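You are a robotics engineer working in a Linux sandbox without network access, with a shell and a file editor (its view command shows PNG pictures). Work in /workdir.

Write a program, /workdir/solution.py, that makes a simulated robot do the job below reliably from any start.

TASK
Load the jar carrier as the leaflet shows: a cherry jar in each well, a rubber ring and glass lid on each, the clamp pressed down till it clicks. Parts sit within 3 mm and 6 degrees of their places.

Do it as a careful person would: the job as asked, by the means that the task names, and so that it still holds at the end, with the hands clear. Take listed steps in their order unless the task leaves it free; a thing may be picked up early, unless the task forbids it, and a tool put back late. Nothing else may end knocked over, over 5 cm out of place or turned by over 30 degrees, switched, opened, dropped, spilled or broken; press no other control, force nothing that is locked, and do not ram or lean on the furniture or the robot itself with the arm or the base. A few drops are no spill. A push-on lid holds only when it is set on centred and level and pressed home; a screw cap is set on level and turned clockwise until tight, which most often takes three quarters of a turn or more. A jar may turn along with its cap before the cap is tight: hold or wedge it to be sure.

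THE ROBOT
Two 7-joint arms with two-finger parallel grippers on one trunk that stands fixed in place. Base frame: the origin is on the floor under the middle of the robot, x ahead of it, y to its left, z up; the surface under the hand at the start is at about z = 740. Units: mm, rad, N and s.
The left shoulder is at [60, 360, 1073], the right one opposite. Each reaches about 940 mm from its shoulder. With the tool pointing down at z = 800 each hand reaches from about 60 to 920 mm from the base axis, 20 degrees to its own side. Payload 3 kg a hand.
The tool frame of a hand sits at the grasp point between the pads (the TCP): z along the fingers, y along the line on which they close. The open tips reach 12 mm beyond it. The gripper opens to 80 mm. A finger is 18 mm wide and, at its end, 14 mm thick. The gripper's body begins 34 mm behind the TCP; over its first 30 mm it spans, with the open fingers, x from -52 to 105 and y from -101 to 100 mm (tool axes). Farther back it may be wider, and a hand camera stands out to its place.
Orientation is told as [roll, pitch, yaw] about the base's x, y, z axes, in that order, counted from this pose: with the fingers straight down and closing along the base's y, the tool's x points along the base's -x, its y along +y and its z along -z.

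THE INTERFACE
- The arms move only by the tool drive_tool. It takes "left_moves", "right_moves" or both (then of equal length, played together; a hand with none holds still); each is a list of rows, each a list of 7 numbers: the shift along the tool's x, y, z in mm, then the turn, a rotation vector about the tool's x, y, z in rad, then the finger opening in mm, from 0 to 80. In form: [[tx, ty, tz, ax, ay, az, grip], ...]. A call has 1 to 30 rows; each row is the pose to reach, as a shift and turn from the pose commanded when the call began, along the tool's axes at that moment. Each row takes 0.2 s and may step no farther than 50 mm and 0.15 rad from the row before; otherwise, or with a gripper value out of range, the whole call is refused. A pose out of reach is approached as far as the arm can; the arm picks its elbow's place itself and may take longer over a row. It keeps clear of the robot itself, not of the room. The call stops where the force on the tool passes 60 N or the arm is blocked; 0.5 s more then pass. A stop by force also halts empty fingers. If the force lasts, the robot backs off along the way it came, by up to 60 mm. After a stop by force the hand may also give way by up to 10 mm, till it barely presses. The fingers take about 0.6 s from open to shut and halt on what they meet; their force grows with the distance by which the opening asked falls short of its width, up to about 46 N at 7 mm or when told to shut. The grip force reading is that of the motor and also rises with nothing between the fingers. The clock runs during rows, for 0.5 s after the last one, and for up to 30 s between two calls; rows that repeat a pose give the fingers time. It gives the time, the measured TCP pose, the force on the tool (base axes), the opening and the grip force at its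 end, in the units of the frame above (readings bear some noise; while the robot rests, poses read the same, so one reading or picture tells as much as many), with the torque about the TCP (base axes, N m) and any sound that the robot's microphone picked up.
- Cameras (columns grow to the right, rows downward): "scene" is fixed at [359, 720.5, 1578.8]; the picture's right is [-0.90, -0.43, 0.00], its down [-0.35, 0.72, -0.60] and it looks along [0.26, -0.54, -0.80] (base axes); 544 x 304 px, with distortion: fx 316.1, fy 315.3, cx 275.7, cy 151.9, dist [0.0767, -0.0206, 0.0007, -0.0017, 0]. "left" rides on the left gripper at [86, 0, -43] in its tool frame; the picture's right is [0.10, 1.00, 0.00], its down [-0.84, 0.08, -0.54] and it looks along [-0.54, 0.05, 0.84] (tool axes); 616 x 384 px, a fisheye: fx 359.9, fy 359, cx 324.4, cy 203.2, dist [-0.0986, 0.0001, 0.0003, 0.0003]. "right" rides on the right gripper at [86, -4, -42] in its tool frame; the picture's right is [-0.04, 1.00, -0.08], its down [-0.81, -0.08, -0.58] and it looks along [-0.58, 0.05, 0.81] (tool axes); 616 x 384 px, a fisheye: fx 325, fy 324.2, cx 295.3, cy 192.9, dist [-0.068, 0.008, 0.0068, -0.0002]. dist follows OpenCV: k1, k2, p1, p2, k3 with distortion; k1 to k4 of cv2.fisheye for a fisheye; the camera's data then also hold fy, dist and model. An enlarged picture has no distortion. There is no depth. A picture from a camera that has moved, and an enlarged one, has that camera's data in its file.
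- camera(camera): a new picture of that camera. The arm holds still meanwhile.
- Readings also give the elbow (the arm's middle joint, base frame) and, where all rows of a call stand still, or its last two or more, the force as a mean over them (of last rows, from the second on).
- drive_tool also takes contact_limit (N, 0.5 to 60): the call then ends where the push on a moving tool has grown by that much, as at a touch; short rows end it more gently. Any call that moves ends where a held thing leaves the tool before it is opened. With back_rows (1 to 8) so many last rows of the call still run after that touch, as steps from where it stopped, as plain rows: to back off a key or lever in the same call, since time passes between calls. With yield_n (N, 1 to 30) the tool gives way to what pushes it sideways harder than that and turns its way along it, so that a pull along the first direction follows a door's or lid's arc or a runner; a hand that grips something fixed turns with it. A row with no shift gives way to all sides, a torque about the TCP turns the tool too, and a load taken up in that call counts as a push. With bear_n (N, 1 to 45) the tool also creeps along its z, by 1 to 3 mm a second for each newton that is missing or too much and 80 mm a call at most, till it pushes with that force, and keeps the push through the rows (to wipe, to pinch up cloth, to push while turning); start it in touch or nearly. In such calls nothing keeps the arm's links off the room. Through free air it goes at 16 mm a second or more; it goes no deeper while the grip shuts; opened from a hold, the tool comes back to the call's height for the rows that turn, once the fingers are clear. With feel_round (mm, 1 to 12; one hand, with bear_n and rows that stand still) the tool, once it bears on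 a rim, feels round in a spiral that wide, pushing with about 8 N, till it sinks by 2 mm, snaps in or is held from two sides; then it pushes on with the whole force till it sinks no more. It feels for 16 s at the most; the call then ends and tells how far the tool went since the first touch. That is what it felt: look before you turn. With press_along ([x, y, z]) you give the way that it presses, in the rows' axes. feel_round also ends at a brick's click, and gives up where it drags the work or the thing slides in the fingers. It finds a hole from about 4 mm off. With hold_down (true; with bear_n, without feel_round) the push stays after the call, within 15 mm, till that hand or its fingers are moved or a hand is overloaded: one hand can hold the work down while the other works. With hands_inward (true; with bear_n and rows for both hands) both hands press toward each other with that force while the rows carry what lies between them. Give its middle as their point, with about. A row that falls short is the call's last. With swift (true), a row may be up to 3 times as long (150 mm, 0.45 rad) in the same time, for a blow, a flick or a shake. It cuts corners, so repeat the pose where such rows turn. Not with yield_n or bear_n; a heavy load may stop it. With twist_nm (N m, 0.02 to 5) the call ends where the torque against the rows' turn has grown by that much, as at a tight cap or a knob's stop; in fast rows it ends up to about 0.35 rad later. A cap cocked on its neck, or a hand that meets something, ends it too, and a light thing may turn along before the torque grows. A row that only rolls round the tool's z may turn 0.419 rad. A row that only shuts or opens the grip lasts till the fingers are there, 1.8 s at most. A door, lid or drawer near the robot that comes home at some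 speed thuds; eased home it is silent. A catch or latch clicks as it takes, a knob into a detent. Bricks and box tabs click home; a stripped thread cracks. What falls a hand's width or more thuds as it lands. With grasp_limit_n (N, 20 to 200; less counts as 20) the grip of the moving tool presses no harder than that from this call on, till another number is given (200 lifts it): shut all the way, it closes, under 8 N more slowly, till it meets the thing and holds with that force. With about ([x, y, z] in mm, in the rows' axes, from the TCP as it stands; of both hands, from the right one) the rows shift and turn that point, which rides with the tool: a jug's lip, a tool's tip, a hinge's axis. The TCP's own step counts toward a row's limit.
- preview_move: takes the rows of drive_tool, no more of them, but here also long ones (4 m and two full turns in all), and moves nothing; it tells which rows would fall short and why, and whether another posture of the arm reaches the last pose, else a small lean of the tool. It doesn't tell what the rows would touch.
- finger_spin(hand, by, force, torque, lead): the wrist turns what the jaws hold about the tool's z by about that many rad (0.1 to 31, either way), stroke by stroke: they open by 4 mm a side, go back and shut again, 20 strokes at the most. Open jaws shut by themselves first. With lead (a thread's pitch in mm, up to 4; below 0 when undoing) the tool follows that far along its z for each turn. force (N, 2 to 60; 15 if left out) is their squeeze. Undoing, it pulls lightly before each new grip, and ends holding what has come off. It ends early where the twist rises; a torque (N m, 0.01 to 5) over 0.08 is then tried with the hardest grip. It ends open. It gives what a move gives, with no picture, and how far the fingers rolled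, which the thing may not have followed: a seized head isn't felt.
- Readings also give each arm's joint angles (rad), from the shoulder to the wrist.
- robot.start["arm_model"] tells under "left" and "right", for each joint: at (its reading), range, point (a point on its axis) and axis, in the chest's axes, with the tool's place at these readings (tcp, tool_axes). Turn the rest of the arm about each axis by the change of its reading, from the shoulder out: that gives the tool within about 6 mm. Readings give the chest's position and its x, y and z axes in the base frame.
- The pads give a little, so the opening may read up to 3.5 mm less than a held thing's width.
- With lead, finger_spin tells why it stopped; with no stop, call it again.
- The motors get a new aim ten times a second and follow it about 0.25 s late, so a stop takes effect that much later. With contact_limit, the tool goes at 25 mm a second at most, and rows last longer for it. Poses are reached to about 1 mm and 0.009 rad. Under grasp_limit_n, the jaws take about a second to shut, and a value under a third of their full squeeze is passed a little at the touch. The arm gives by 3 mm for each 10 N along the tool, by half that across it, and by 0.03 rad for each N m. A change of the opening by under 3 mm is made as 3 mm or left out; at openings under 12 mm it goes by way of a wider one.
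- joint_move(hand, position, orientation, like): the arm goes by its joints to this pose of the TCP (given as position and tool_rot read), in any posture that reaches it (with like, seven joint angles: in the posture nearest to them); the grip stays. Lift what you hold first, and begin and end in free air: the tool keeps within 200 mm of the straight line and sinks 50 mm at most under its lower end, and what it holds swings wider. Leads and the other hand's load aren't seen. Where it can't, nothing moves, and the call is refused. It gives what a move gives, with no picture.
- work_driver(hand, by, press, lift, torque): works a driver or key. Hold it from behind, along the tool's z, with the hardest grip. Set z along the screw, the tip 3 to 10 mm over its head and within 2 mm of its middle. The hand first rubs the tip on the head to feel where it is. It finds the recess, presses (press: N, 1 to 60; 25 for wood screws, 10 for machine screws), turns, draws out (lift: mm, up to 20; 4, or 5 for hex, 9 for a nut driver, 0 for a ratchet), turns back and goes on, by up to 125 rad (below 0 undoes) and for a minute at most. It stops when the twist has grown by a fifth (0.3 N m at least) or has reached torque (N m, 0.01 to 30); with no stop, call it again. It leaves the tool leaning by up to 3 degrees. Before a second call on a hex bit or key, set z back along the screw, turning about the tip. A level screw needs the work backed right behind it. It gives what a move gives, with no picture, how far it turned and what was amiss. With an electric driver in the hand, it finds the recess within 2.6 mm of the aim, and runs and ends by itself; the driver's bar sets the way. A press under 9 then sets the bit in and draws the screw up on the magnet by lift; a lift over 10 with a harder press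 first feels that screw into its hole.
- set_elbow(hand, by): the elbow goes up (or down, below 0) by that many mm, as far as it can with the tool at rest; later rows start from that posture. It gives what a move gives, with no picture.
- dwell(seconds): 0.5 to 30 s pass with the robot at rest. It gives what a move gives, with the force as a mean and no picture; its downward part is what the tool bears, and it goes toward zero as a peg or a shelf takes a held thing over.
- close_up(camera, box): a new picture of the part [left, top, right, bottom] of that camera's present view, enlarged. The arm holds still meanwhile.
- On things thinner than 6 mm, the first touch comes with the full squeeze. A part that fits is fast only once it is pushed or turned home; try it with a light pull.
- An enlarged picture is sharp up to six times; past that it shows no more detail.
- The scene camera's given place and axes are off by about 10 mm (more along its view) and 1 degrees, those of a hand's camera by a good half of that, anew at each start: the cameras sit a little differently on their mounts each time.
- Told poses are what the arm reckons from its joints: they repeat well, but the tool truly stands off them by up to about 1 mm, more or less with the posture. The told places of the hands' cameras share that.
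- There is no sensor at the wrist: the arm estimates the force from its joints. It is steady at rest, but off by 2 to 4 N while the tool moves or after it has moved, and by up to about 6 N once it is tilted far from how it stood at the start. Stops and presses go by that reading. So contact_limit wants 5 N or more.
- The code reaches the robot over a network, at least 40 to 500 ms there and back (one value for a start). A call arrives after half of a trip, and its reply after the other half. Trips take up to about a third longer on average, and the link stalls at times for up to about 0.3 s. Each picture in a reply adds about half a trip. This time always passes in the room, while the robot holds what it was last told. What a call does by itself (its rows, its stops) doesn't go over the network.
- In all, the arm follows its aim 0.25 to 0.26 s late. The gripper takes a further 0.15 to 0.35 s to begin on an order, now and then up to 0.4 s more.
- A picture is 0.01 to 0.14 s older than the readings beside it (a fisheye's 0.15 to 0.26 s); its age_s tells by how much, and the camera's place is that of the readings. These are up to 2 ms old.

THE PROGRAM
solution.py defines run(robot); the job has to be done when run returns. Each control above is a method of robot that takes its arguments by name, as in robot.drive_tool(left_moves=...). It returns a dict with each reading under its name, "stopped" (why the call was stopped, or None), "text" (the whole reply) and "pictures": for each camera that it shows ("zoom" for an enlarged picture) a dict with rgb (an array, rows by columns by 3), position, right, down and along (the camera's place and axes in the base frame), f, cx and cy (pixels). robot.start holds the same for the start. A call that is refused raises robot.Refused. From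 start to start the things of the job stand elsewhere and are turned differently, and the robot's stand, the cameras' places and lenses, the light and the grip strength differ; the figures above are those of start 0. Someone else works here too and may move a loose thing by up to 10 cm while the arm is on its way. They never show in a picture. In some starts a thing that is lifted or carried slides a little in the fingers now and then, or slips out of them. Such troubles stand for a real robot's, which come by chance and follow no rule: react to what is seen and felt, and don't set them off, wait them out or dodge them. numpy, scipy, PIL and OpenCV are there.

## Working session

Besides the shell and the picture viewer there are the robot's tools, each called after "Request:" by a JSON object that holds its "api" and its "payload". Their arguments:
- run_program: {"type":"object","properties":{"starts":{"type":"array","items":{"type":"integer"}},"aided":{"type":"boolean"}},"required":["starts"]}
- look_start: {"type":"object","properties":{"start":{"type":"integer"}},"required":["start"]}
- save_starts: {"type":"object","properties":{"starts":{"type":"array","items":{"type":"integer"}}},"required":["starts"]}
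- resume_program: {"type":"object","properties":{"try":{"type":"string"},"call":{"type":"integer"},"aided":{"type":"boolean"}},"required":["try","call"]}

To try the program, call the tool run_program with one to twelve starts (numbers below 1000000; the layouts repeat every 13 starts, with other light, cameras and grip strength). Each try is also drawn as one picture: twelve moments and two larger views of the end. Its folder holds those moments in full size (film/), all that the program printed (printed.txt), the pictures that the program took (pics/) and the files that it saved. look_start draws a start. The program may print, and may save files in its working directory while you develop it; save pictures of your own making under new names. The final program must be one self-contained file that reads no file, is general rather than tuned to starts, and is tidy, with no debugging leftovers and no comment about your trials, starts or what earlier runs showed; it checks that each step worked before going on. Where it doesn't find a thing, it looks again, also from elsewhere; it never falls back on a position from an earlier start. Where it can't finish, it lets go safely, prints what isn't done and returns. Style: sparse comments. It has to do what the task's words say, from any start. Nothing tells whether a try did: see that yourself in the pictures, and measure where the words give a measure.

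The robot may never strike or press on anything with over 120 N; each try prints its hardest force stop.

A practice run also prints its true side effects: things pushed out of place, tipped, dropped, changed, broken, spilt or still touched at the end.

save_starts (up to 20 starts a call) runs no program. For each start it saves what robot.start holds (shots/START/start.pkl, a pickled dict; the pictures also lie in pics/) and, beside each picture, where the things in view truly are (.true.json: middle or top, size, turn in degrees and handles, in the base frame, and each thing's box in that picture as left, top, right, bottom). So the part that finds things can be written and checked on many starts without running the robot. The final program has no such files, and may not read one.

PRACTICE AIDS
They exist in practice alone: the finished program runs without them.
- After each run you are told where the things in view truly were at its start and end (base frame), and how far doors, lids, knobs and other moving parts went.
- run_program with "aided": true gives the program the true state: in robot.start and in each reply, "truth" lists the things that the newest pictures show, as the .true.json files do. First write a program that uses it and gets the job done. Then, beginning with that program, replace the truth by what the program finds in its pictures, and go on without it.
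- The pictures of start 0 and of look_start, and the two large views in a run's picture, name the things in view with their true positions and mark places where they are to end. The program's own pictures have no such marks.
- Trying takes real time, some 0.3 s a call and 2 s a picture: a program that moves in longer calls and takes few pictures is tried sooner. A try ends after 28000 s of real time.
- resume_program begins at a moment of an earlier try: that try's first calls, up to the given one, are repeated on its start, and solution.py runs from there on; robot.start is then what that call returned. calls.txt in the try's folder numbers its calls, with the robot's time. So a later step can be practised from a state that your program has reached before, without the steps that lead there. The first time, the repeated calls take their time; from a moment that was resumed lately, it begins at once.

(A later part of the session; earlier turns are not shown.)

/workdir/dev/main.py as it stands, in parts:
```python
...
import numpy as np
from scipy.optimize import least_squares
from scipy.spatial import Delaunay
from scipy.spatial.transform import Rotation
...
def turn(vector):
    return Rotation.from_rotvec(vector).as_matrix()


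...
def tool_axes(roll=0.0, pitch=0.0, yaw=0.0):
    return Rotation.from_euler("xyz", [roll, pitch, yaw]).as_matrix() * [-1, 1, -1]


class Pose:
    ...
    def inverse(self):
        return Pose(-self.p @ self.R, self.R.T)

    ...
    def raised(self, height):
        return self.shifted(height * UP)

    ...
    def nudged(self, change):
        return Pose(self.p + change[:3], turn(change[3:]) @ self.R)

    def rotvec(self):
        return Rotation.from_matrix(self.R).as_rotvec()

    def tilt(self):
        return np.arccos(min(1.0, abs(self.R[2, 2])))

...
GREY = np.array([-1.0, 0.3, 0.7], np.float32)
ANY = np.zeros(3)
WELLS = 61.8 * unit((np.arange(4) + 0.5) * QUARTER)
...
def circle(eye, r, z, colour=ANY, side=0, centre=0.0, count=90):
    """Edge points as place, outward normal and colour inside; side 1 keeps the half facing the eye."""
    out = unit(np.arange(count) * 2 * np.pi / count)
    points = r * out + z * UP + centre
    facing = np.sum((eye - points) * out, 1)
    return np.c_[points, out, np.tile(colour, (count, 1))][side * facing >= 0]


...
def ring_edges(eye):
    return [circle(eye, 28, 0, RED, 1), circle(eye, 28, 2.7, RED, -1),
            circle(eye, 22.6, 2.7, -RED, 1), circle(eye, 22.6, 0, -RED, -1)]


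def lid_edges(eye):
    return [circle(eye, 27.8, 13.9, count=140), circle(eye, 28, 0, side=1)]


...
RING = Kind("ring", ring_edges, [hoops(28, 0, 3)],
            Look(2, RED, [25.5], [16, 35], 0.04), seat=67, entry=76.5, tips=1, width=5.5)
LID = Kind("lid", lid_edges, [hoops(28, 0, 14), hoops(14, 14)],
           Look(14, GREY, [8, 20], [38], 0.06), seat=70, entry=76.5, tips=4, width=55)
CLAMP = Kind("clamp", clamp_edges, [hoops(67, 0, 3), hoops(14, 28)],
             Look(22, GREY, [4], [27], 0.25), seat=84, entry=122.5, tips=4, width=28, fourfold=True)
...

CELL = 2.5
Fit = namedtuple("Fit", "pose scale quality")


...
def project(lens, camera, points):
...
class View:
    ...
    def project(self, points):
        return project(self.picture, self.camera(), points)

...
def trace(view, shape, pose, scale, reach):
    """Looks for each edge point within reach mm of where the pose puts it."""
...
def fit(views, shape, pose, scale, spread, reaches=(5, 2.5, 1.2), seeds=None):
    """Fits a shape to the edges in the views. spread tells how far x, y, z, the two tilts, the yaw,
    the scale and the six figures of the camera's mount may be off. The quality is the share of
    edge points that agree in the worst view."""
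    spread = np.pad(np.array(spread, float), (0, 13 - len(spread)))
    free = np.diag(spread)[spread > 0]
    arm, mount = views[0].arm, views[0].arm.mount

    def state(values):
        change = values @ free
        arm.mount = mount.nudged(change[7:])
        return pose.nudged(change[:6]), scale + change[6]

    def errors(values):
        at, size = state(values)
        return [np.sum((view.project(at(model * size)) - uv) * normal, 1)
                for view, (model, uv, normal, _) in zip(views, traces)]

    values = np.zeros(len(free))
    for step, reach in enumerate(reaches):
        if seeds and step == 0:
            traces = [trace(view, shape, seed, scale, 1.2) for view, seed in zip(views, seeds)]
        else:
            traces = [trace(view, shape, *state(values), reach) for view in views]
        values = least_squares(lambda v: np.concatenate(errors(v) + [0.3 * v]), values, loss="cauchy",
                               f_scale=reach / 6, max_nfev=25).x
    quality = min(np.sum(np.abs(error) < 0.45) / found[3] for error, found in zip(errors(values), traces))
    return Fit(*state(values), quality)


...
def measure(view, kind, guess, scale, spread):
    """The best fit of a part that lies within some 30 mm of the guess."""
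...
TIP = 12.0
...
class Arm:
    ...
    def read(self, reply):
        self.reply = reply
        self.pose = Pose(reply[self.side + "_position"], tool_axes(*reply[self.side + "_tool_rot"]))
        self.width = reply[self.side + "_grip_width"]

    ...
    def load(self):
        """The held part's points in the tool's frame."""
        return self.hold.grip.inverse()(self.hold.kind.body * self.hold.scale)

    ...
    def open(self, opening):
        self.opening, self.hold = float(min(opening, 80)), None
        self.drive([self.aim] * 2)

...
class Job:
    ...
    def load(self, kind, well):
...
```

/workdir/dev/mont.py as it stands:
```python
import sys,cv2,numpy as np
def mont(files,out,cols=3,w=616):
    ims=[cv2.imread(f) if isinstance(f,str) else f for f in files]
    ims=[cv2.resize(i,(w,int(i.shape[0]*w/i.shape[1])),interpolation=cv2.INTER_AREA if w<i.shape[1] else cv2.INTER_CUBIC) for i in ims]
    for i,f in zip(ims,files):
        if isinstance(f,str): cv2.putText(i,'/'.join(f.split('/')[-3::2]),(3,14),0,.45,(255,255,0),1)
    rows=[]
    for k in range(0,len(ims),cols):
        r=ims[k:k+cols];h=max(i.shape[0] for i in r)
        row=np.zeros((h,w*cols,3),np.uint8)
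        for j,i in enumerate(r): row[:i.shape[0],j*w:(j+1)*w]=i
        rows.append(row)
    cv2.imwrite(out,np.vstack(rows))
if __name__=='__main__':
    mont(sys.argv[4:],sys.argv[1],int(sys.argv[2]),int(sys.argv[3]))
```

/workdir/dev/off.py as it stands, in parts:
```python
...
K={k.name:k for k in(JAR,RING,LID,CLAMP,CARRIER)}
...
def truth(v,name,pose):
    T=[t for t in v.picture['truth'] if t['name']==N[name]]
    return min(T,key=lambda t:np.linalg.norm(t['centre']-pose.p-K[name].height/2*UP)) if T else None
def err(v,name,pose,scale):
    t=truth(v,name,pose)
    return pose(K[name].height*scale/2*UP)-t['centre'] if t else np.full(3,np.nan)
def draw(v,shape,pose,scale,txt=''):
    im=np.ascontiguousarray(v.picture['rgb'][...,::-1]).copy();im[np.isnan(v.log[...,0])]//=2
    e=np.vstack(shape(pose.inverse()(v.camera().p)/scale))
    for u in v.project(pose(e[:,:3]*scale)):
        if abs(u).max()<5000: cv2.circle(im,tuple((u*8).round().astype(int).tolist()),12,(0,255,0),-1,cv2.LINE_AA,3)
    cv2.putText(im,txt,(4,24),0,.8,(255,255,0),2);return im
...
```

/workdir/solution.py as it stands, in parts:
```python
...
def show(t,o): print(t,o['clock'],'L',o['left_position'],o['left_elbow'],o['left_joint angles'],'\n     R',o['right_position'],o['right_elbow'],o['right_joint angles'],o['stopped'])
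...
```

```bash
cd /workdir/dev; cp main.py main_v1.py; python - <<'E'
s=open('main.py').read()
s=s.replace('''        return Pose(self.p + change[:3], turn(change[3:]) @ self.R)''','''        return self @ Pose(change[:3], turn(change[3:]))''')
s=s.replace('''from scipy.optimize import least_squares\n''','')
a=s.index('        values = least_squares(');b=s.index('    quality = min(np.sum')
s=s[:a]+'''        error = np.concatenate(errors(values))
        slopes = np.array([np.concatenate(errors(values + d / 1000)) - error for d in np.eye(len(free))]) * 1000
        error -= values @ slopes
        for _ in range(15):
            weighted = slopes / ((reach / 6) ** 2 + (error + values @ slopes) ** 2) / POINTS_ALIKE
            values = -np.linalg.solve(weighted @ slopes.T + np.eye(len(free)), weighted @ error)
'''+s[b:]
s=s.replace('CELL = 2.5\n','CELL = 2.5\nPOINTS_ALIKE = 10  # so many neighbouring edge points count as one measurement\n')
open('main.py','w').write(s)
E
cat > t_fit.py <<'E'
from off import *
import main,time
from collections import defaultdict
R=defaultdict(list);seen=set()
def rec(key,f,r,name=None): R[key].append((*err(f['v'],name or f['name'],r.pose,r.scale),r.quality,np.degrees(r.pose.tilt()),f['run'][9:],f['call']))
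def lidseat(eye): return [circle(eye,28,55,side=1)]+[e+np.r_[0,0,62,np.zeros(6)] for e in ring_edges(eye)]
W=sys.argv[2].split(',')
for f in load(sys.argv[1],lambda f:f['where'] in W):
    if (f['run'],f['call']) in seen: continue
    seen.add((f['run'],f['call']))
    v=f['v'];k=K[f['name']];g=Pose(*f['guess']);s=f['scale'];w=f['where']
    for z in(0,.4,1.2):
        if w in('inspect','check_carrier'):
            rec((w,k.name,z),f,measure(v,k,g,s,(10,10,z,0,0,.3*k.fourfold)))
        if w=='check_seat':
            rec((w,k.name,f['held'],z),f,fit([v],k.edges,g,s,(3,3,z,0,0,.03*k.fourfold),(4,2,1.2)))
            if f['held']=='lid':
                rec((w,'both',f['held'],z),f,fit([v],lidseat,g,s,(3,3,z),(4,2,1.2)))
for k,x in sorted(R.items()):
    a=np.array([i[:5] for i in x]);d=np.hypot(a[:,0],a[:,1])
    print(k,len(x),'xy rms %.2f max %.1f'%(np.sqrt(np.nanmean(d**2)),np.nanmax(d)),x[np.nanargmax(d)][5:],'z %.1f±%.1f'%(np.nanmean(a[:,2]),np.nanstd(a[:,2])),'q',*np.percentile(a[:,3],[0,10,50]).round(2),x[a[:,3].argmin()][5:])
E
(time python t_fit.py '01[12]_start*' inspect) > /tmp/a.txt 2>&1 & python t_fit.py '01[12]_start*' check_seat,check_carrier; wait; cat /tmp/a.txt
```

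```text
('check_carrier', 'carrier', 0) 45 xy rms 1.07 max 1.7 ('4', 100) z 0.8±0.5 q 0.3 0.41 0.75 ('10', 60)
('check_carrier', 'carrier', 0.4) 45 xy rms 1.07 max 1.9 ('4', 100) z 0.8±1.0 q 0.64 0.74 0.86 ('9', 111)
('check_carrier', 'carrier', 1.2) 45 xy rms 1.07 max 1.9 ('4', 100) z 0.7±1.2 q 0.66 0.75 0.88 ('9', 91)
('check_seat', 'both', 'lid', 0) 28 xy rms 0.81 max 1.4 ('9', 526) z 0.4±0.4 q 0.32 0.61 0.89 ('3', 288)
('check_seat', 'both', 'lid', 0.4) 28 xy rms 0.75 max 1.4 ('3', 258) z 0.4±0.5 q 0.32 0.76 0.91 ('3', 288)
('check_seat', 'both', 'lid', 1.2) 28 xy rms 0.75 max 1.5 ('3', 258) z 0.5±0.8 q 0.32 0.79 0.93 ('3', 288)
('check_seat', 'carrier', 'clamp', 0) 6 xy rms 0.73 max 1.6 ('3', 305) z 0.7±0.3 q 0.81 0.81 0.89 ('2', 329)
('check_seat', 'carrier', 'clamp', 0.4) 6 xy rms 0.73 max 1.6 ('3', 305) z 0.7±0.3 q 0.8 0.81 0.89 ('2', 329)
('check_seat', 'carrier', 'clamp', 1.2) 6 xy rms 0.74 max 1.6 ('3', 305) z 0.7±0.3 q 0.82 0.82 0.89 ('2', 329)
('check_seat', 'carrier', 'jar', 0) 46 xy rms 1.23 max 2.4 ('9', 322) z 0.7±0.4 q 0.21 0.32 0.61 ('9', 127)
('check_seat', 'carrier', 'jar', 0.4) 46 xy rms 1.15 max 2.5 ('3', 144) z 0.4±0.8 q 0.4 0.52 0.74 ('9', 195)
('check_seat', 'carrier', 'jar', 1.2) 46 xy rms 1.13 max 2.5 ('3', 144) z 0.3±1.0 q 0.44 0.55 0.75 ('9', 165)
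('check_seat', 'jar', 'lid', 0) 28 xy rms 0.81 max 1.5 ('9', 481) z 0.4±0.4 q 0.36 0.42 0.58 ('2', 312)
('check_seat', 'jar', 'lid', 0.4) 28 xy rms 0.76 max 1.3 ('3', 258) z 0.5±0.5 q 0.34 0.43 0.59 ('2', 312)
('check_seat', 'jar', 'lid', 1.2) 28 xy rms 0.82 max 1.6 ('3', 258) z 1.3±0.7 q 0.44 0.49 0.62 ('11', 220)
('check_seat', 'jar', 'ring', 0) 34 xy rms 0.98 max 2.6 ('9', 439) z 0.4±0.5 q 0.54 0.67 0.97 ('10', 287)
('check_seat', 'jar', 'ring', 0.4) 34 xy rms 0.92 max 2.1 ('9', 439) z 0.5±0.5 q 0.55 0.82 0.97 ('10', 287)
('check_seat', 'jar', 'ring', 1.2) 34 xy rms 0.86 max 1.6 ('3', 177) z 0.5±0.8 q 0.52 0.94 0.97 ('10', 287)
('inspect', 'clamp', 0) 9 xy rms 1.24 max 2.6 ('9', 591) z 0.5±0.3 q 0.51 0.51 0.94 ('9', 591)
('inspect', 'clamp', 0.4) 9 xy rms 1.03 max 1.6 ('3', 296) z 0.5±0.8 q 0.88 0.89 0.94 ('11', 294)
('inspect', 'clamp', 1.2) 9 xy rms 1.02 max 1.6 ('3', 296) z 0.5±0.9 q 0.88 0.89 0.94 ('11', 294)
('inspect', 'jar', 0) 51 xy rms 6.80 max 48.1 ('5', 248) z 0.6±1.3 q 0.3 0.73 0.96 ('5', 248)
('inspect', 'jar', 0.4) 51 xy rms 6.79 max 48.1 ('5', 248) z 0.7±1.3 q 0.31 0.91 0.97 ('5', 248)
('inspect', 'jar', 1.2) 51 xy rms 5.99 max 42.4 ('5', 248) z 0.8±1.4 q 0.33 0.93 0.97 ('5', 248)
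('inspect', 'lid', 0) 35 xy rms 1.24 max 3.0 ('9', 449) z 0.6±0.3 q 0.34 0.52 0.89 ('9', 551)
('inspect', 'lid', 0.4) 35 xy rms 1.11 max 2.4 ('9', 449) z 0.5±0.5 q 0.76 0.81 0.89 ('9', 519)
('inspect', 'lid', 1.2) 35 xy rms 1.04 max 1.9 ('3', 251) z 0.4±0.8 q 0.82 0.85 0.89 ('11', 260)
('inspect', 'ring', 0) 44 xy rms 0.78 max 1.6 ('9', 330) z 0.2±0.8 q 0.56 0.88 1.0 ('11', 157)
('inspect', 'ring', 0.4) 44 xy rms 0.72 max 1.3 ('1', 153) z 0.2±0.9 q 0.61 0.99 1.0 ('0', 281)
('inspect', 'ring', 1.2) 44 xy rms 0.72 max 1.4 ('11', 123) z 0.1±1.0 q 0.59 1.0 1.0 ('0', 281)

real	0m19.216s
user	0m18.534s
sys	0m0.563s
```

```bash
cd /workdir/dev; cat > t_res.py <<'E'
from off import *
from collections import defaultdict
# residual per candidate carrier edge, at the fitted pose
C={'plate top 99.1/5 near':lambda e:[circle(e,99.1,5,GREY,1,count=300)],'plate top far':lambda e:[circle(e,99.1,5,GREY,-1,count=300)],'plate foot near':lambda e:[circle(e,100,0,GREY,1,count=300)],
'plate top near any':lambda e:[circle(e,99.1,5,ANY,1,count=300)]}
for n,r,z in(('mouth',28.6,18),('outer',30.8,18),('floor',26.9,5),('foot',30.5,5)):
    for sd in(1,-1): C[n+str(sd)]=lambda e,r=r,z=z,sd=sd:[circle(e,r,z,ANY,sd,w,60) for w in WELLS]
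R=defaultdict(list);ims=[]
for f in load('01[12]_start*',lambda f:f['name']=='carrier' and f['held']=='jar' and f['where']=='check_seat'):
    v=f['v'];s=f['scale'];r=fit([v],carrier_edges,Pose(*f['guess']),s,(3,3,1.2,0,0,.03),(4,2,1.2))
    if r.quality<.56 or f['call']==144: ims.append(draw(v,carrier_edges,r.pose,s,'%s %d %.2f'%(f['run'][9:],f['call'],r.quality)))
    for n,c in C.items():
        m,uv,no,ex=trace(v,c,r.pose,s,1.0)
        if len(m)>15:
            e=np.sum((uv-v.project(r.pose(m*s)))*no,1);R[n].append((np.median(e),np.mean(abs(e-np.median(e))<.3),len(m)))
for n,x in R.items(): x=np.array(x);print(n,len(x),'off %.2f±%.2f agree %.2f n %d'%(x[:,0].mean(),x[:,0].std(),x[:,1].mean(),x[:,2].mean()))
mont(ims[:6],'/workdir/pics/show.png',3,560)
E
python t_res.py
```

```text
Traceback (most recent call last):
  File "/workdir/dev/t_res.py", line 13, in <module>
    m,uv,no,ex=trace(v,c,r.pose,s,1.0)
               ~~~~~^^^^^^^^^^^^^^^^^^
  File "/workdir/dev/main.py", line 221, in trace
    n = max(3, int(reach * per_mm))
               ~~~^^^^^^^^^^^^^^^^
ValueError: cannot convert float NaN to integer
```

View /workdir/pics/show.png

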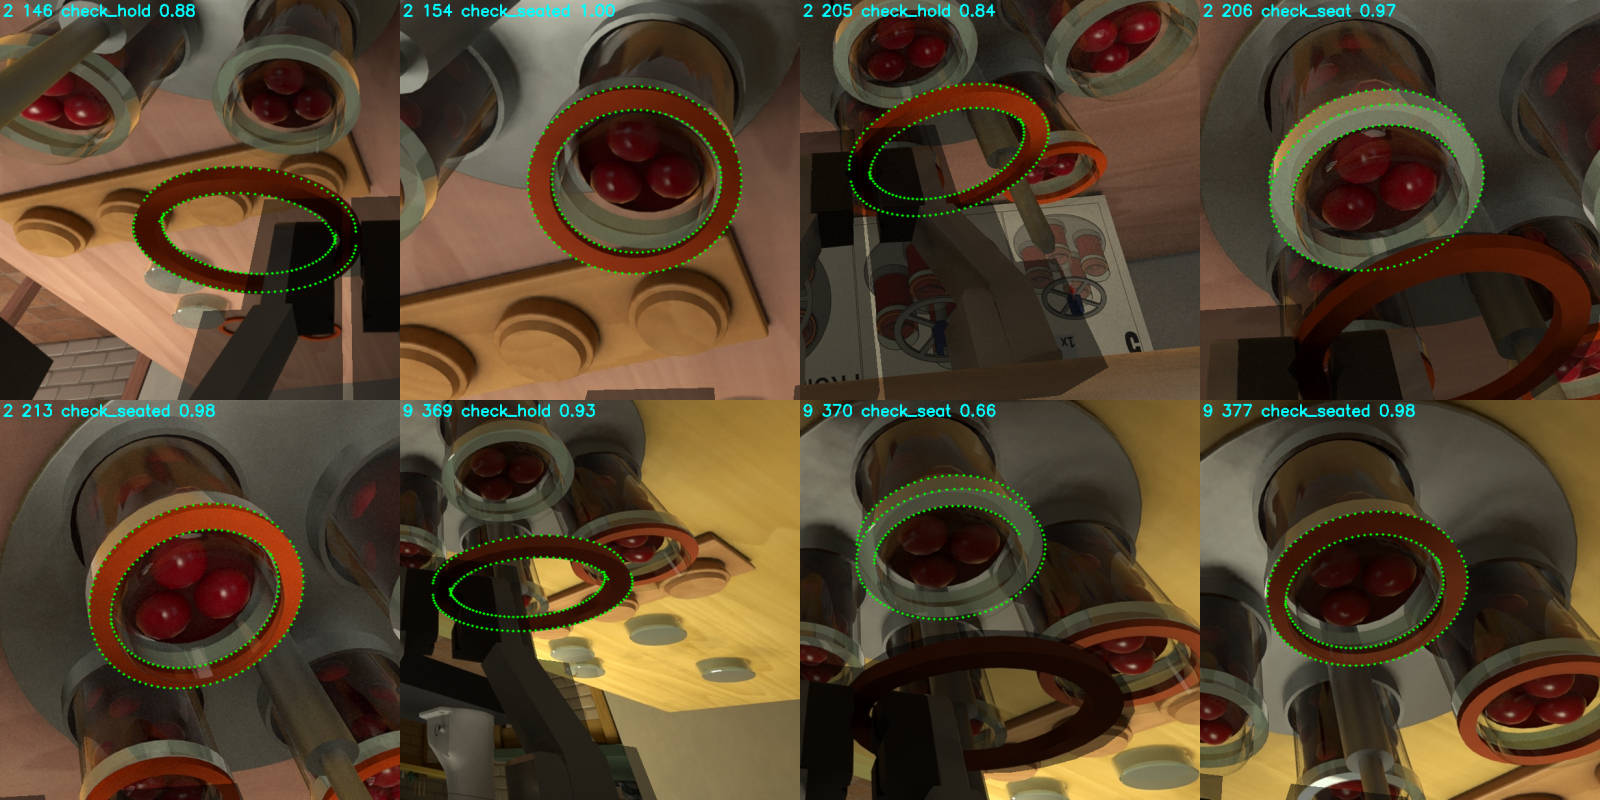

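```bash
cd /workdir/dev; sed -i 's/        m,uv,no,ex=trace/        if not len(np.vstack(c(r.pose.inverse()(v.camera().p)\/s))): continue\n        m,uv,no,ex=trace/' t_res.py; python t_res.py
```

```text
plate top far 46 off 0.03±0.08 agree 0.80 n 142
mouth1 46 off 0.32±0.34 agree 0.44 n 50
mouth-1 35 off -0.18±0.19 agree 0.69 n 76
outer1 46 off -0.06±0.41 agree 0.54 n 50
outer-1 37 off -1.28±1.00 agree 0.37 n 74
floor1 46 off -0.37±0.46 agree 0.18 n 50
floor-1 36 off 0.08±0.27 agree 0.46 n 78
foot1 46 off -0.01±0.21 agree 0.54 n 56
foot-1 41 off -0.23±0.68 agree 0.19 n 72
plate top 99.1/5 near 30 off 0.02±0.07 agree 0.91 n 76
plate foot near 30 off -1.56±0.29 agree 0.62 n 67
plate top near any 30 off -0.36±0.13 agree 0.87 n 76
```

View /workdir/pics/show.png

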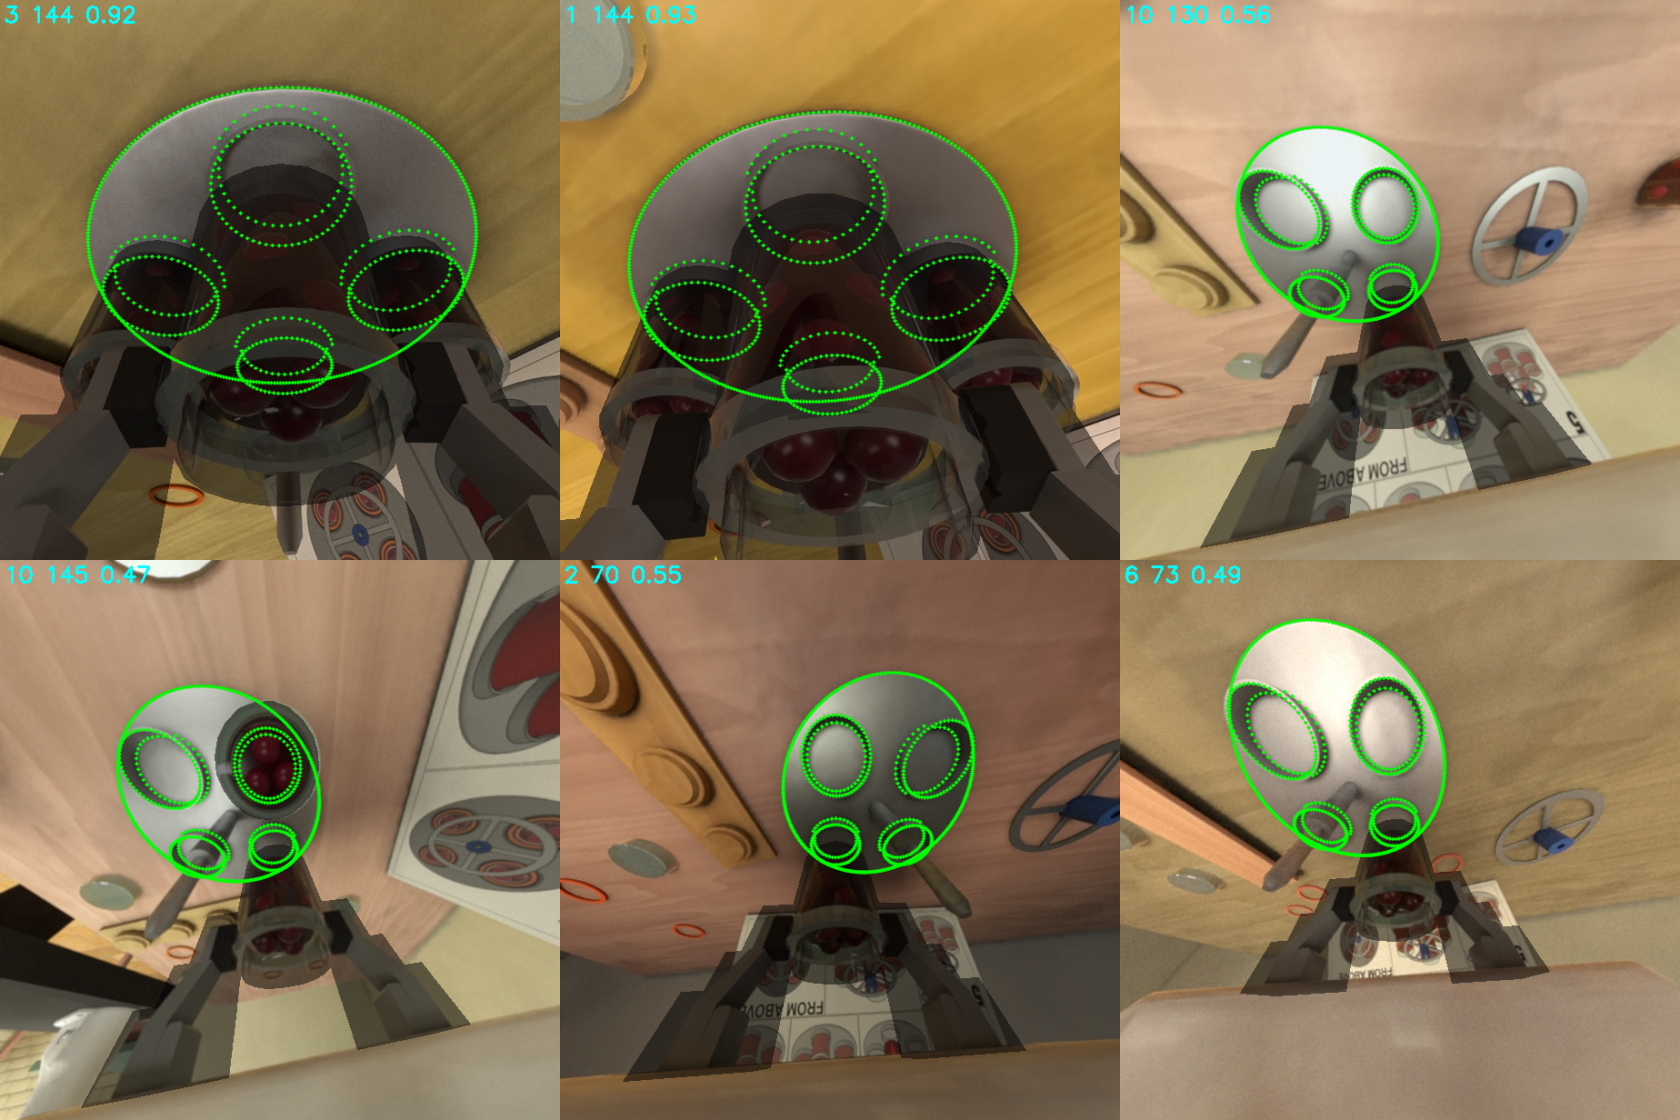

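```bash
cd /workdir/dev; diff main_v1.py main.py; cat > t_hold.py <<'E'
from off import *
from collections import defaultdict
import time
R=defaultdict(list)
def best_fit(view,shape,seeds,scale,spread,reaches=(4,2,1.2)):
    return max((fit([view],shape,s,scale,spread,reaches) for s in seeds),key=lambda f:f.quality)
for f in load(sys.argv[1],lambda f:f['where']=='check_hold'):
    v=f['v'];k=K[f['name']];g=Pose(*f['guess']);s=f['scale']
    if v.tool.tilt()<.2 and k is not RING and k is not CLAMP: g=v.tool@Pose((0,0,k.tips*s+TIP),tool_axes()).inverse()
    t=time.time()
    if k is RING:
        r=fit([v],k.edges,g,s,(2,.3,2,.1,.1),(5,2.5,1.2));rec={'fit':r.pose,'nominal':g,'x only':g@Pose(g.inverse()(r.pose.p)*[1,0,0])}
    else:
        r=best_fit(v,k.edges,[g.raised(-d) for d in range(0,19,3)],s,(2,.7,1.5,.01,.03,.05*k.fourfold),(4,2,1.2,1.2));rec={'fit':r.pose,'old':Pose(*f['result'])}
    for n,p in rec.items():
        e=err(v,k.name,p,s)@v.tool.R;R[k.name,v.tool.tilt()>.2,n].append((*e,r.quality,np.degrees(p.tilt())-(truth(v,k.name,p) or {}).get('tilt',np.nan)))
    if k is not RING and(r.quality<.75 or np.linalg.norm(r.pose.p-g.p)>4): print(f['run'],f['call'],k.name,'q %.2f'%r.quality,g.inverse()(r.pose.p),err(v,k.name,r.pose,s),'%.1f'%np.degrees(r.pose.tilt()),truth(v,k.name,r.pose)['tilt'],'%.2fs'%(time.time()-t))
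for k,x in sorted(R.items()):
    a=np.array(x);print(*k,len(a),'rms',*np.sqrt(np.nanmean(a[:,[0,1,2,4]]**2,0)).round(2),'max',np.nanmax(abs(a[:,[0,1,2,4]]),0),'qmin %.2f'%a[:,3].min())
E
python t_hold.py '01[12]_start*'
```

```text
9d8
< from scipy.optimize import least_squares
63c62
<         return Pose(self.p + change[:3], turn(change[3:]) @ self.R)
---
>         return self @ Pose(change[:3], turn(change[3:]))
159a159
> POINTS_ALIKE = 10  # so many neighbouring edge points count as one measurement
263,264c263,268
<         values = least_squares(lambda v: np.concatenate(errors(v) + [0.3 * v]), values, loss="cauchy",
<                                f_scale=reach / 6, max_nfev=25).x
---
>         error = np.concatenate(errors(values))
>         slopes = np.array([np.concatenate(errors(values + d / 1000)) - error for d in np.eye(len(free))]) * 1000
>         error -= values @ slopes
>         for _ in range(15):
>             weighted = slopes / ((reach / 6) ** 2 + (error + values @ slopes) ** 2) / POINTS_ALIKE
>             values = -np.linalg.solve(weighted @ slopes.T + np.eye(len(free)), weighted @ error)
011_start3 304 clamp q 0.61 [-0.4  0.3 -0.1] [-0.3  0.2  0.3] 0.6 1 0.08s
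012_start0 486 clamp q 0.73 [-0.4 -0.2  3.1] [-0.2 -0.1  0.4] 0.2 0 0.09s
012_start11 281 lid q 0.95 [ 2.4  0.2 -3.5] [ 0.8  0.9 -0.9] 1.2 0 0.04s
012_start11 302 clamp q 0.47 [-0.8  0.2  0.4] [0.1 0.5 0.2] 1.1 0 0.09s
012_start5 159 jar q 0.95 [-0.6 -0.1 -5.9] [-0.1  0.1  0.3] 0.6 0 0.04s
012_start5 184 jar q 0.95 [-0.6 -0.1 -5.9] [-0.3  0.1  0.7] 0.3 0 0.04s
012_start5 209 jar q 0.96 [  2.1  -0.1 -13.4] [-1.4 -0.8  0.9] 2.7 3 0.04s
012_start8 277 lid q 0.90 [ 0.5  0.3 -5.4] [ 0.5 -0.8 -0. ] 1.4 0 0.04s
012_start8 302 lid q 0.90 [ 1.   0.2 -5.6] [ 0.5  0.5 -0.9] 1.7 1 0.04s
012_start8 326 lid q 0.83 [ 0.8  0.2 -5.3] [-1.3  0.5 -0.1] 3.7 3 0.04s
012_start8 351 lid q 0.57 [ 2.   0.3 -7.4] [ 0.5  0.3 -2.8] 2.2 8 0.04s
012_start8 376 lid q 0.51 [-0.   0.4 -9.3] [-1.   0.8 -4.7] 1.5 10 0.04s
012_start9 495 lid q 0.74 [-0.2 -0.  -1.5] [ 0.7  0.  -0.6] 0.9 0 0.04s
clamp False fit 6 rms 0.45 0.47 1.01 0.58 max [0.7 0.7 2.1 1.1] qmin 0.47
clamp False old 6 rms 0.45 0.52 1.48 0.39 max [0.7 0.7 2.6 0.5] qmin 0.47
clamp True fit 1 rms 0.01 0.05 0.44 0.16 max [0.  0.  0.4 0.2] qmin 0.73
clamp True old 1 rms 0.02 0.06 0.45 0.16 max [0.  0.1 0.4 0.2] qmin 0.73
jar False fit 53 rms 0.56 0.45 1.02 0.39 max [1.5 1.1 2.4 0.7] qmin 0.85
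jar False old 53 rms 2.27 1.33 1.65 1.9 max [11.8  6.4  8.6 10. ] qmin 0.85
lid False fit 37 rms 0.84 0.49 1.17 2.04 max [1.7 1.  4.7 8.5] qmin 0.51
lid False old 37 rms 1.62 0.5 2.26 2.5 max [4.8 1.1 7.3 7.8] qmin 0.51
lid True fit 1 rms 0.9 0.61 0.56 0.86 max [0.9 0.6 0.6 0.9] qmin 1.00
lid True old 1 rms 1.08 0.61 0.67 1.02 max [1.1 0.6 0.7 1. ] qmin 1.00
ring False fit 40 rms 1.32 1.62 3.37 10.15 max [ 2.4  4.9 13.9 38.5] qmin 0.10
ring False nominal 40 rms 0.94 1.66 3.53 11.87 max [ 2.5  4.7 14.3 41.9] qmin 0.10
ring False x only 40 rms 1.32 1.66 3.54 11.87 max [ 2.4  4.7 14.3 41.9] qmin 0.10
ring True fit 4 rms 0.65 0.42 0.77 0.46 max [1.3 0.7 0.9 0.8] qmin 0.85
ring True nominal 4 rms 3.24 0.51 1.64 3.51 max [4.1 1.  3.2 4.9] qmin 0.85
ring True x only 4 rms 0.57 0.51 1.37 3.51 max [0.8 1.  1.8 4.9] qmin 0.85
```

```bash
cd /workdir/dev; cat > t_lid.py <<'E'
from off import *
from collections import defaultdict
R=defaultdict(list);ims=[]
M={'cur':lid_edges,'top':lambda e:[circle(e,27.8,13.9,count=140)],'top28':lambda e:[circle(e,27.8,13.8,count=140,side=-1),circle(e,27.8,13.8,count=140,side=1),circle(e,27.8,.2,side=1)],
'far':lambda e:[circle(e,27.5,13.9,count=140,side=-1),circle(e,27.8,13.8,count=140,side=1),circle(e,27.8,.2,side=1)]}
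for f in load(sys.argv[1],lambda f:f['where']=='check_hold' and f['name']=='lid'):
    v=f['v'];k=LID;s=f['scale'];g=v.tool@Pose((0,0,k.tips*s+TIP),tool_axes()).inverse()
    t=truth(v,'lid',g)
    if v.tool.tilt()>.2 or t['tilt']>1 or abs(err(v,'lid',g,s)[2])>3: continue
    rec={'nominal':Fit(g,s,1)}
    for n,m in M.items():
        for tl in(0,.03): rec[n,tl]=max((fit([v],m,g.raised(-d),s,(2,.7,1.5,tl/3,tl),(4,2,1.2,1.2)) for d in(0,3)),key=lambda f:f.quality)
    for n,r in rec.items(): R[str(n)].append((*err(v,'lid',r.pose,s)@v.tool.R,np.degrees((g.inverse()@r.pose).rotvec()[1]),r.quality))
    if len(R['nominal'])%8==1: ims.append(draw(v,lid_edges,rec['cur',0].pose,s))
for k,x in R.items(): print(k,len(x),*np.mean(x,0).round(2),'sd',*np.std(x,0).round(2))
mont(ims[:3],'/workdir/pics/show.png',3,560)
E
python t_lid.py '01[12]_start*'
```

```text
nominal 32 0.73 0.21 -0.84 0.0 1.0 sd 0.73 0.33 1.01 0.0 0.0
('cur', 0) 32 0.65 0.29 -0.29 0.0 0.73 sd 0.84 0.4 0.9 0.0 0.04
('cur', 0.03) 32 -0.26 0.26 0.35 -0.92 0.91 sd 0.78 0.4 0.7 0.82 0.07
('top', 0) 32 1.73 0.26 -0.72 0.0 0.95 sd 1.15 0.42 0.88 0.0 0.05
('top', 0.03) 32 0.61 0.27 -0.07 -0.68 0.95 sd 0.73 0.42 0.8 0.35 0.05
('top28', 0) 32 1.06 0.26 -0.53 0.0 0.81 sd 0.52 0.41 0.82 0.0 0.11
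('top28', 0.03) 32 0.24 0.29 0.05 -0.92 0.95 sd 0.47 0.42 0.83 0.25 0.04
('far', 0) 32 1.13 0.26 -0.6 0.0 0.8 sd 0.51 0.41 0.84 0.0 0.11
('far', 0.03) 32 0.29 0.29 -0.01 -0.95 0.95 sd 0.46 0.42 0.84 0.24 0.04
```

```bash
cd /workdir/dev; python - <<'E'
s=open('main.py').read()
s=s.replace("return [circle(eye, 27.8, 13.9, count=140), circle(eye, 28, 0, side=1)]","return [circle(eye, 27.8, 13.8, count=140), circle(eye, 27.8, 0.2, side=1)]")
open('main.py','w').write(s)
E
cat > t_cal2.py <<'E'
from off import *
import time
S={'0':.985,'1':1.035,'2':.99,'3':1.015,'4':1.005,'5':1.065,'6':1.025,'7':1.075,'8':.94,'9':1.01,'10':.995,'11':1.02,'12':1.055}
for f in load(sys.argv[1],lambda f:f['where']=='calibrate' and len(f['views'])>1 and f['views'][0]['side']=='left'):
    k=K[f['name']];s=S[f['run'][9:]];arm=f['V'][0].arm;o=[]
    for v in f['V']: v.arm=arm
    for s0,ds in((1.0,.05),(s,.004)):
        t=time.time();arm.mount=arm.told_mount;g=Pose(*f['guess'])
        F=[max((measure(v,k,g.raised(z),s0,(10,10,5,0,0,.3*k.fourfold)) for z in(-12,0,12)),key=lambda f:f.quality) for v in f['V']]
        r=fit(f['V'],k.edges,g,s0,(20,20,0,.05,.05,k.fourfold,ds,4,4,8,.008,.008,.008),(12,2.5,1.2,.8),[x.pose for x in F])
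        o.append('| seedq %.2f q %.2f ds %.3f tilt %.1f %s %.1fs'%(min(x.quality for x in F),r.quality,r.scale-s,np.degrees(r.pose.tilt()),arm.mount(np.array([0,0,170]))-arm.told_mount(np.array([0,0,170])),time.time()-t))
    print(f['run'][9:],k.name,*o,'old',Pose(*f['views'][0]['mount'])(np.array([0,0,170]))-arm.told_mount(np.array([0,0,170])))
E
python t_cal2.py '01[12]_start*'
```

```text
3 ring | seedq 1.00 q 0.99 ds 0.002 tilt 0.1 [ 0.2  3.8 -4.2] 0.4s | seedq 1.00 q 0.99 ds 0.002 tilt 0.1 [ 0.2  3.8 -4.2] 0.4s old [ 0.2  3.8 -4.2]
0 ring | seedq 0.39 q 0.89 ds 0.001 tilt 10.6 [ 0.8  0.3 -0.6] 0.4s | seedq 0.47 q 0.89 ds 0.001 tilt 10.6 [ 0.7  0.3 -0.6] 0.4s old [ 0.8  0.3 -0.6]
0 jar | seedq 0.95 q 0.94 ds 0.003 tilt 0.2 [ 0.4  0.5 -5.6] 0.4s | seedq 0.95 q 0.94 ds 0.003 tilt 0.2 [ 0.4  0.5 -5.6] 0.4s old [ 0.4  0.5 -5.6]
0 jar | seedq 0.97 q 0.97 ds 0.002 tilt 0.1 [ 0.4  0.4 -5.2] 0.4s | seedq 0.97 q 0.97 ds 0.002 tilt 0.1 [ 0.4  0.4 -5.2] 0.4s old [ 0.4  0.4 -5.2]
1 ring | seedq 0.94 q 0.88 ds -0.000 tilt 0.1 [-4.4  2.6  9.1] 0.4s | seedq 0.94 q 0.88 ds -0.000 tilt 0.1 [-4.4  2.6  9.1] 0.4s old [-4.4  2.6  9.1]
10 lid | seedq 0.74 q 0.65 ds 0.003 tilt 0.5 [-3.3 -4.9  5.5] 0.4s | seedq 0.73 q 0.69 ds 0.003 tilt 0.5 [-3.3 -4.9  5.5] 0.4s old [-3.3 -4.8  5.6]
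10 jar | seedq 0.88 q 0.81 ds 0.006 tilt 0.2 [-3.1 -4.8  5.3] 0.4s | seedq 0.88 q 0.80 ds 0.005 tilt 0.2 [-3.1 -4.8  5.3] 0.4s old [-3.1 -4.8  5.3]
11 lid | seedq 0.86 q 0.80 ds 0.007 tilt 0.2 [ 2.3 -0.4 -2.7] 0.4s | seedq 0.87 q 0.79 ds 0.007 tilt 0.2 [ 2.3 -0.4 -2.7] 0.4s old [ 2.5 -0.4 -2.9]
12 ring | seedq 0.98 q 0.93 ds -0.004 tilt 0.3 [ 4.8 -4.  -5.9] 0.4s | seedq 0.97 q 0.93 ds -0.004 tilt 0.3 [ 4.8 -4.  -5.9] 0.4s old [ 4.8 -4.  -5.9]
2 lid | seedq 0.85 q 0.86 ds 0.000 tilt 0.7 [-1.2  0.4  7.1] 0.4s | seedq 0.86 q 0.86 ds 0.000 tilt 0.7 [-1.2  0.4  7.1] 0.4s old [-1.2  0.5  7. ]
4 ring | seedq 1.00 q 0.98 ds 0.004 tilt 0.1 [ 7.6 -0.9  0.9] 0.4s | seedq 1.00 q 0.98 ds 0.004 tilt 0.1 [ 7.6 -0.9  0.9] 0.4s old [ 7.6 -0.9  0.9]
5 ring | seedq 1.00 q 0.97 ds -0.007 tilt 0.1 [ 1.  -0.6  2.9] 0.4s | seedq 1.00 q 0.97 ds -0.006 tilt 0.1 [ 1.1 -0.6  2.8] 0.4s old [ 1.  -0.6  2.9]
5 ring | seedq 1.00 q 1.00 ds 0.000 tilt 0.2 [ 1.9 -0.9  1.8] 0.4s | seedq 1.00 q 1.00 ds 0.000 tilt 0.2 [ 1.9 -0.9  1.8] 0.4s old [ 1.9 -0.9  1.8]
6 ring | seedq 0.98 q 0.81 ds -0.001 tilt 0.2 [2.7 0.1 0.8] 0.4s | seedq 0.99 q 0.81 ds -0.001 tilt 0.2 [2.7 0.1 0.8] 0.4s old [2.7 0.1 0.8]
7 jar | seedq 0.65 q 0.98 ds 0.005 tilt 0.2 [-4.3  2.9 -0.3] 0.4s | seedq 0.96 q 0.98 ds 0.004 tilt 0.2 [-4.4  2.9 -0.3] 0.4s old [-2.7  3.1  1.7]
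7 jar | seedq 0.60 q 0.74 ds 0.007 tilt 0.3 [-3.8  2.9 -0.3] 0.4s | seedq 0.98 q 0.76 ds 0.007 tilt 0.3 [-3.8  2.9 -0.3] 0.4s old [-3.2  3.2  1.4]
7 jar | seedq 0.70 q 0.45 ds 0.004 tilt 0.3 [-4.5  3.2 -0.2] 0.4s | seedq 0.91 q 0.46 ds 0.004 tilt 0.3 [-4.4  3.1 -0.1] 0.4s old [-1.9  3.9  3.5]
7 jar | seedq 0.74 q 0.73 ds 0.003 tilt 0.2 [-4.5  2.9  0.2] 0.4s | seedq 0.93 q 0.79 ds 0.003 tilt 0.2 [-4.5  2.9  0.2] 0.4s old [-4.4  3.   7.1]
7 jar | seedq 0.84 q 0.92 ds 0.009 tilt 0.2 [-3.8  3.1 -0.9] 0.4s | seedq 0.89 q 0.92 ds 0.008 tilt 0.2 [-3.8  3.1 -0.8] 0.4s old [-2.7  4.5  4.4]
8 ring | seedq 0.99 q 0.94 ds -0.001 tilt 0.3 [-4.5  0.4  8. ] 0.4s | seedq 1.00 q 0.94 ds -0.001 tilt 0.3 [-4.5  0.4  8. ] 0.4s old [-4.5  0.4  8. ]
9 ring | seedq 1.00 q 0.99 ds 0.001 tilt 0.1 [-4.7 -3.9 14.1] 0.4s | seedq 1.00 q 0.99 ds 0.001 tilt 0.1 [-4.7 -3.9 14.1] 0.4s old [-4.7 -3.9 14.1]
```

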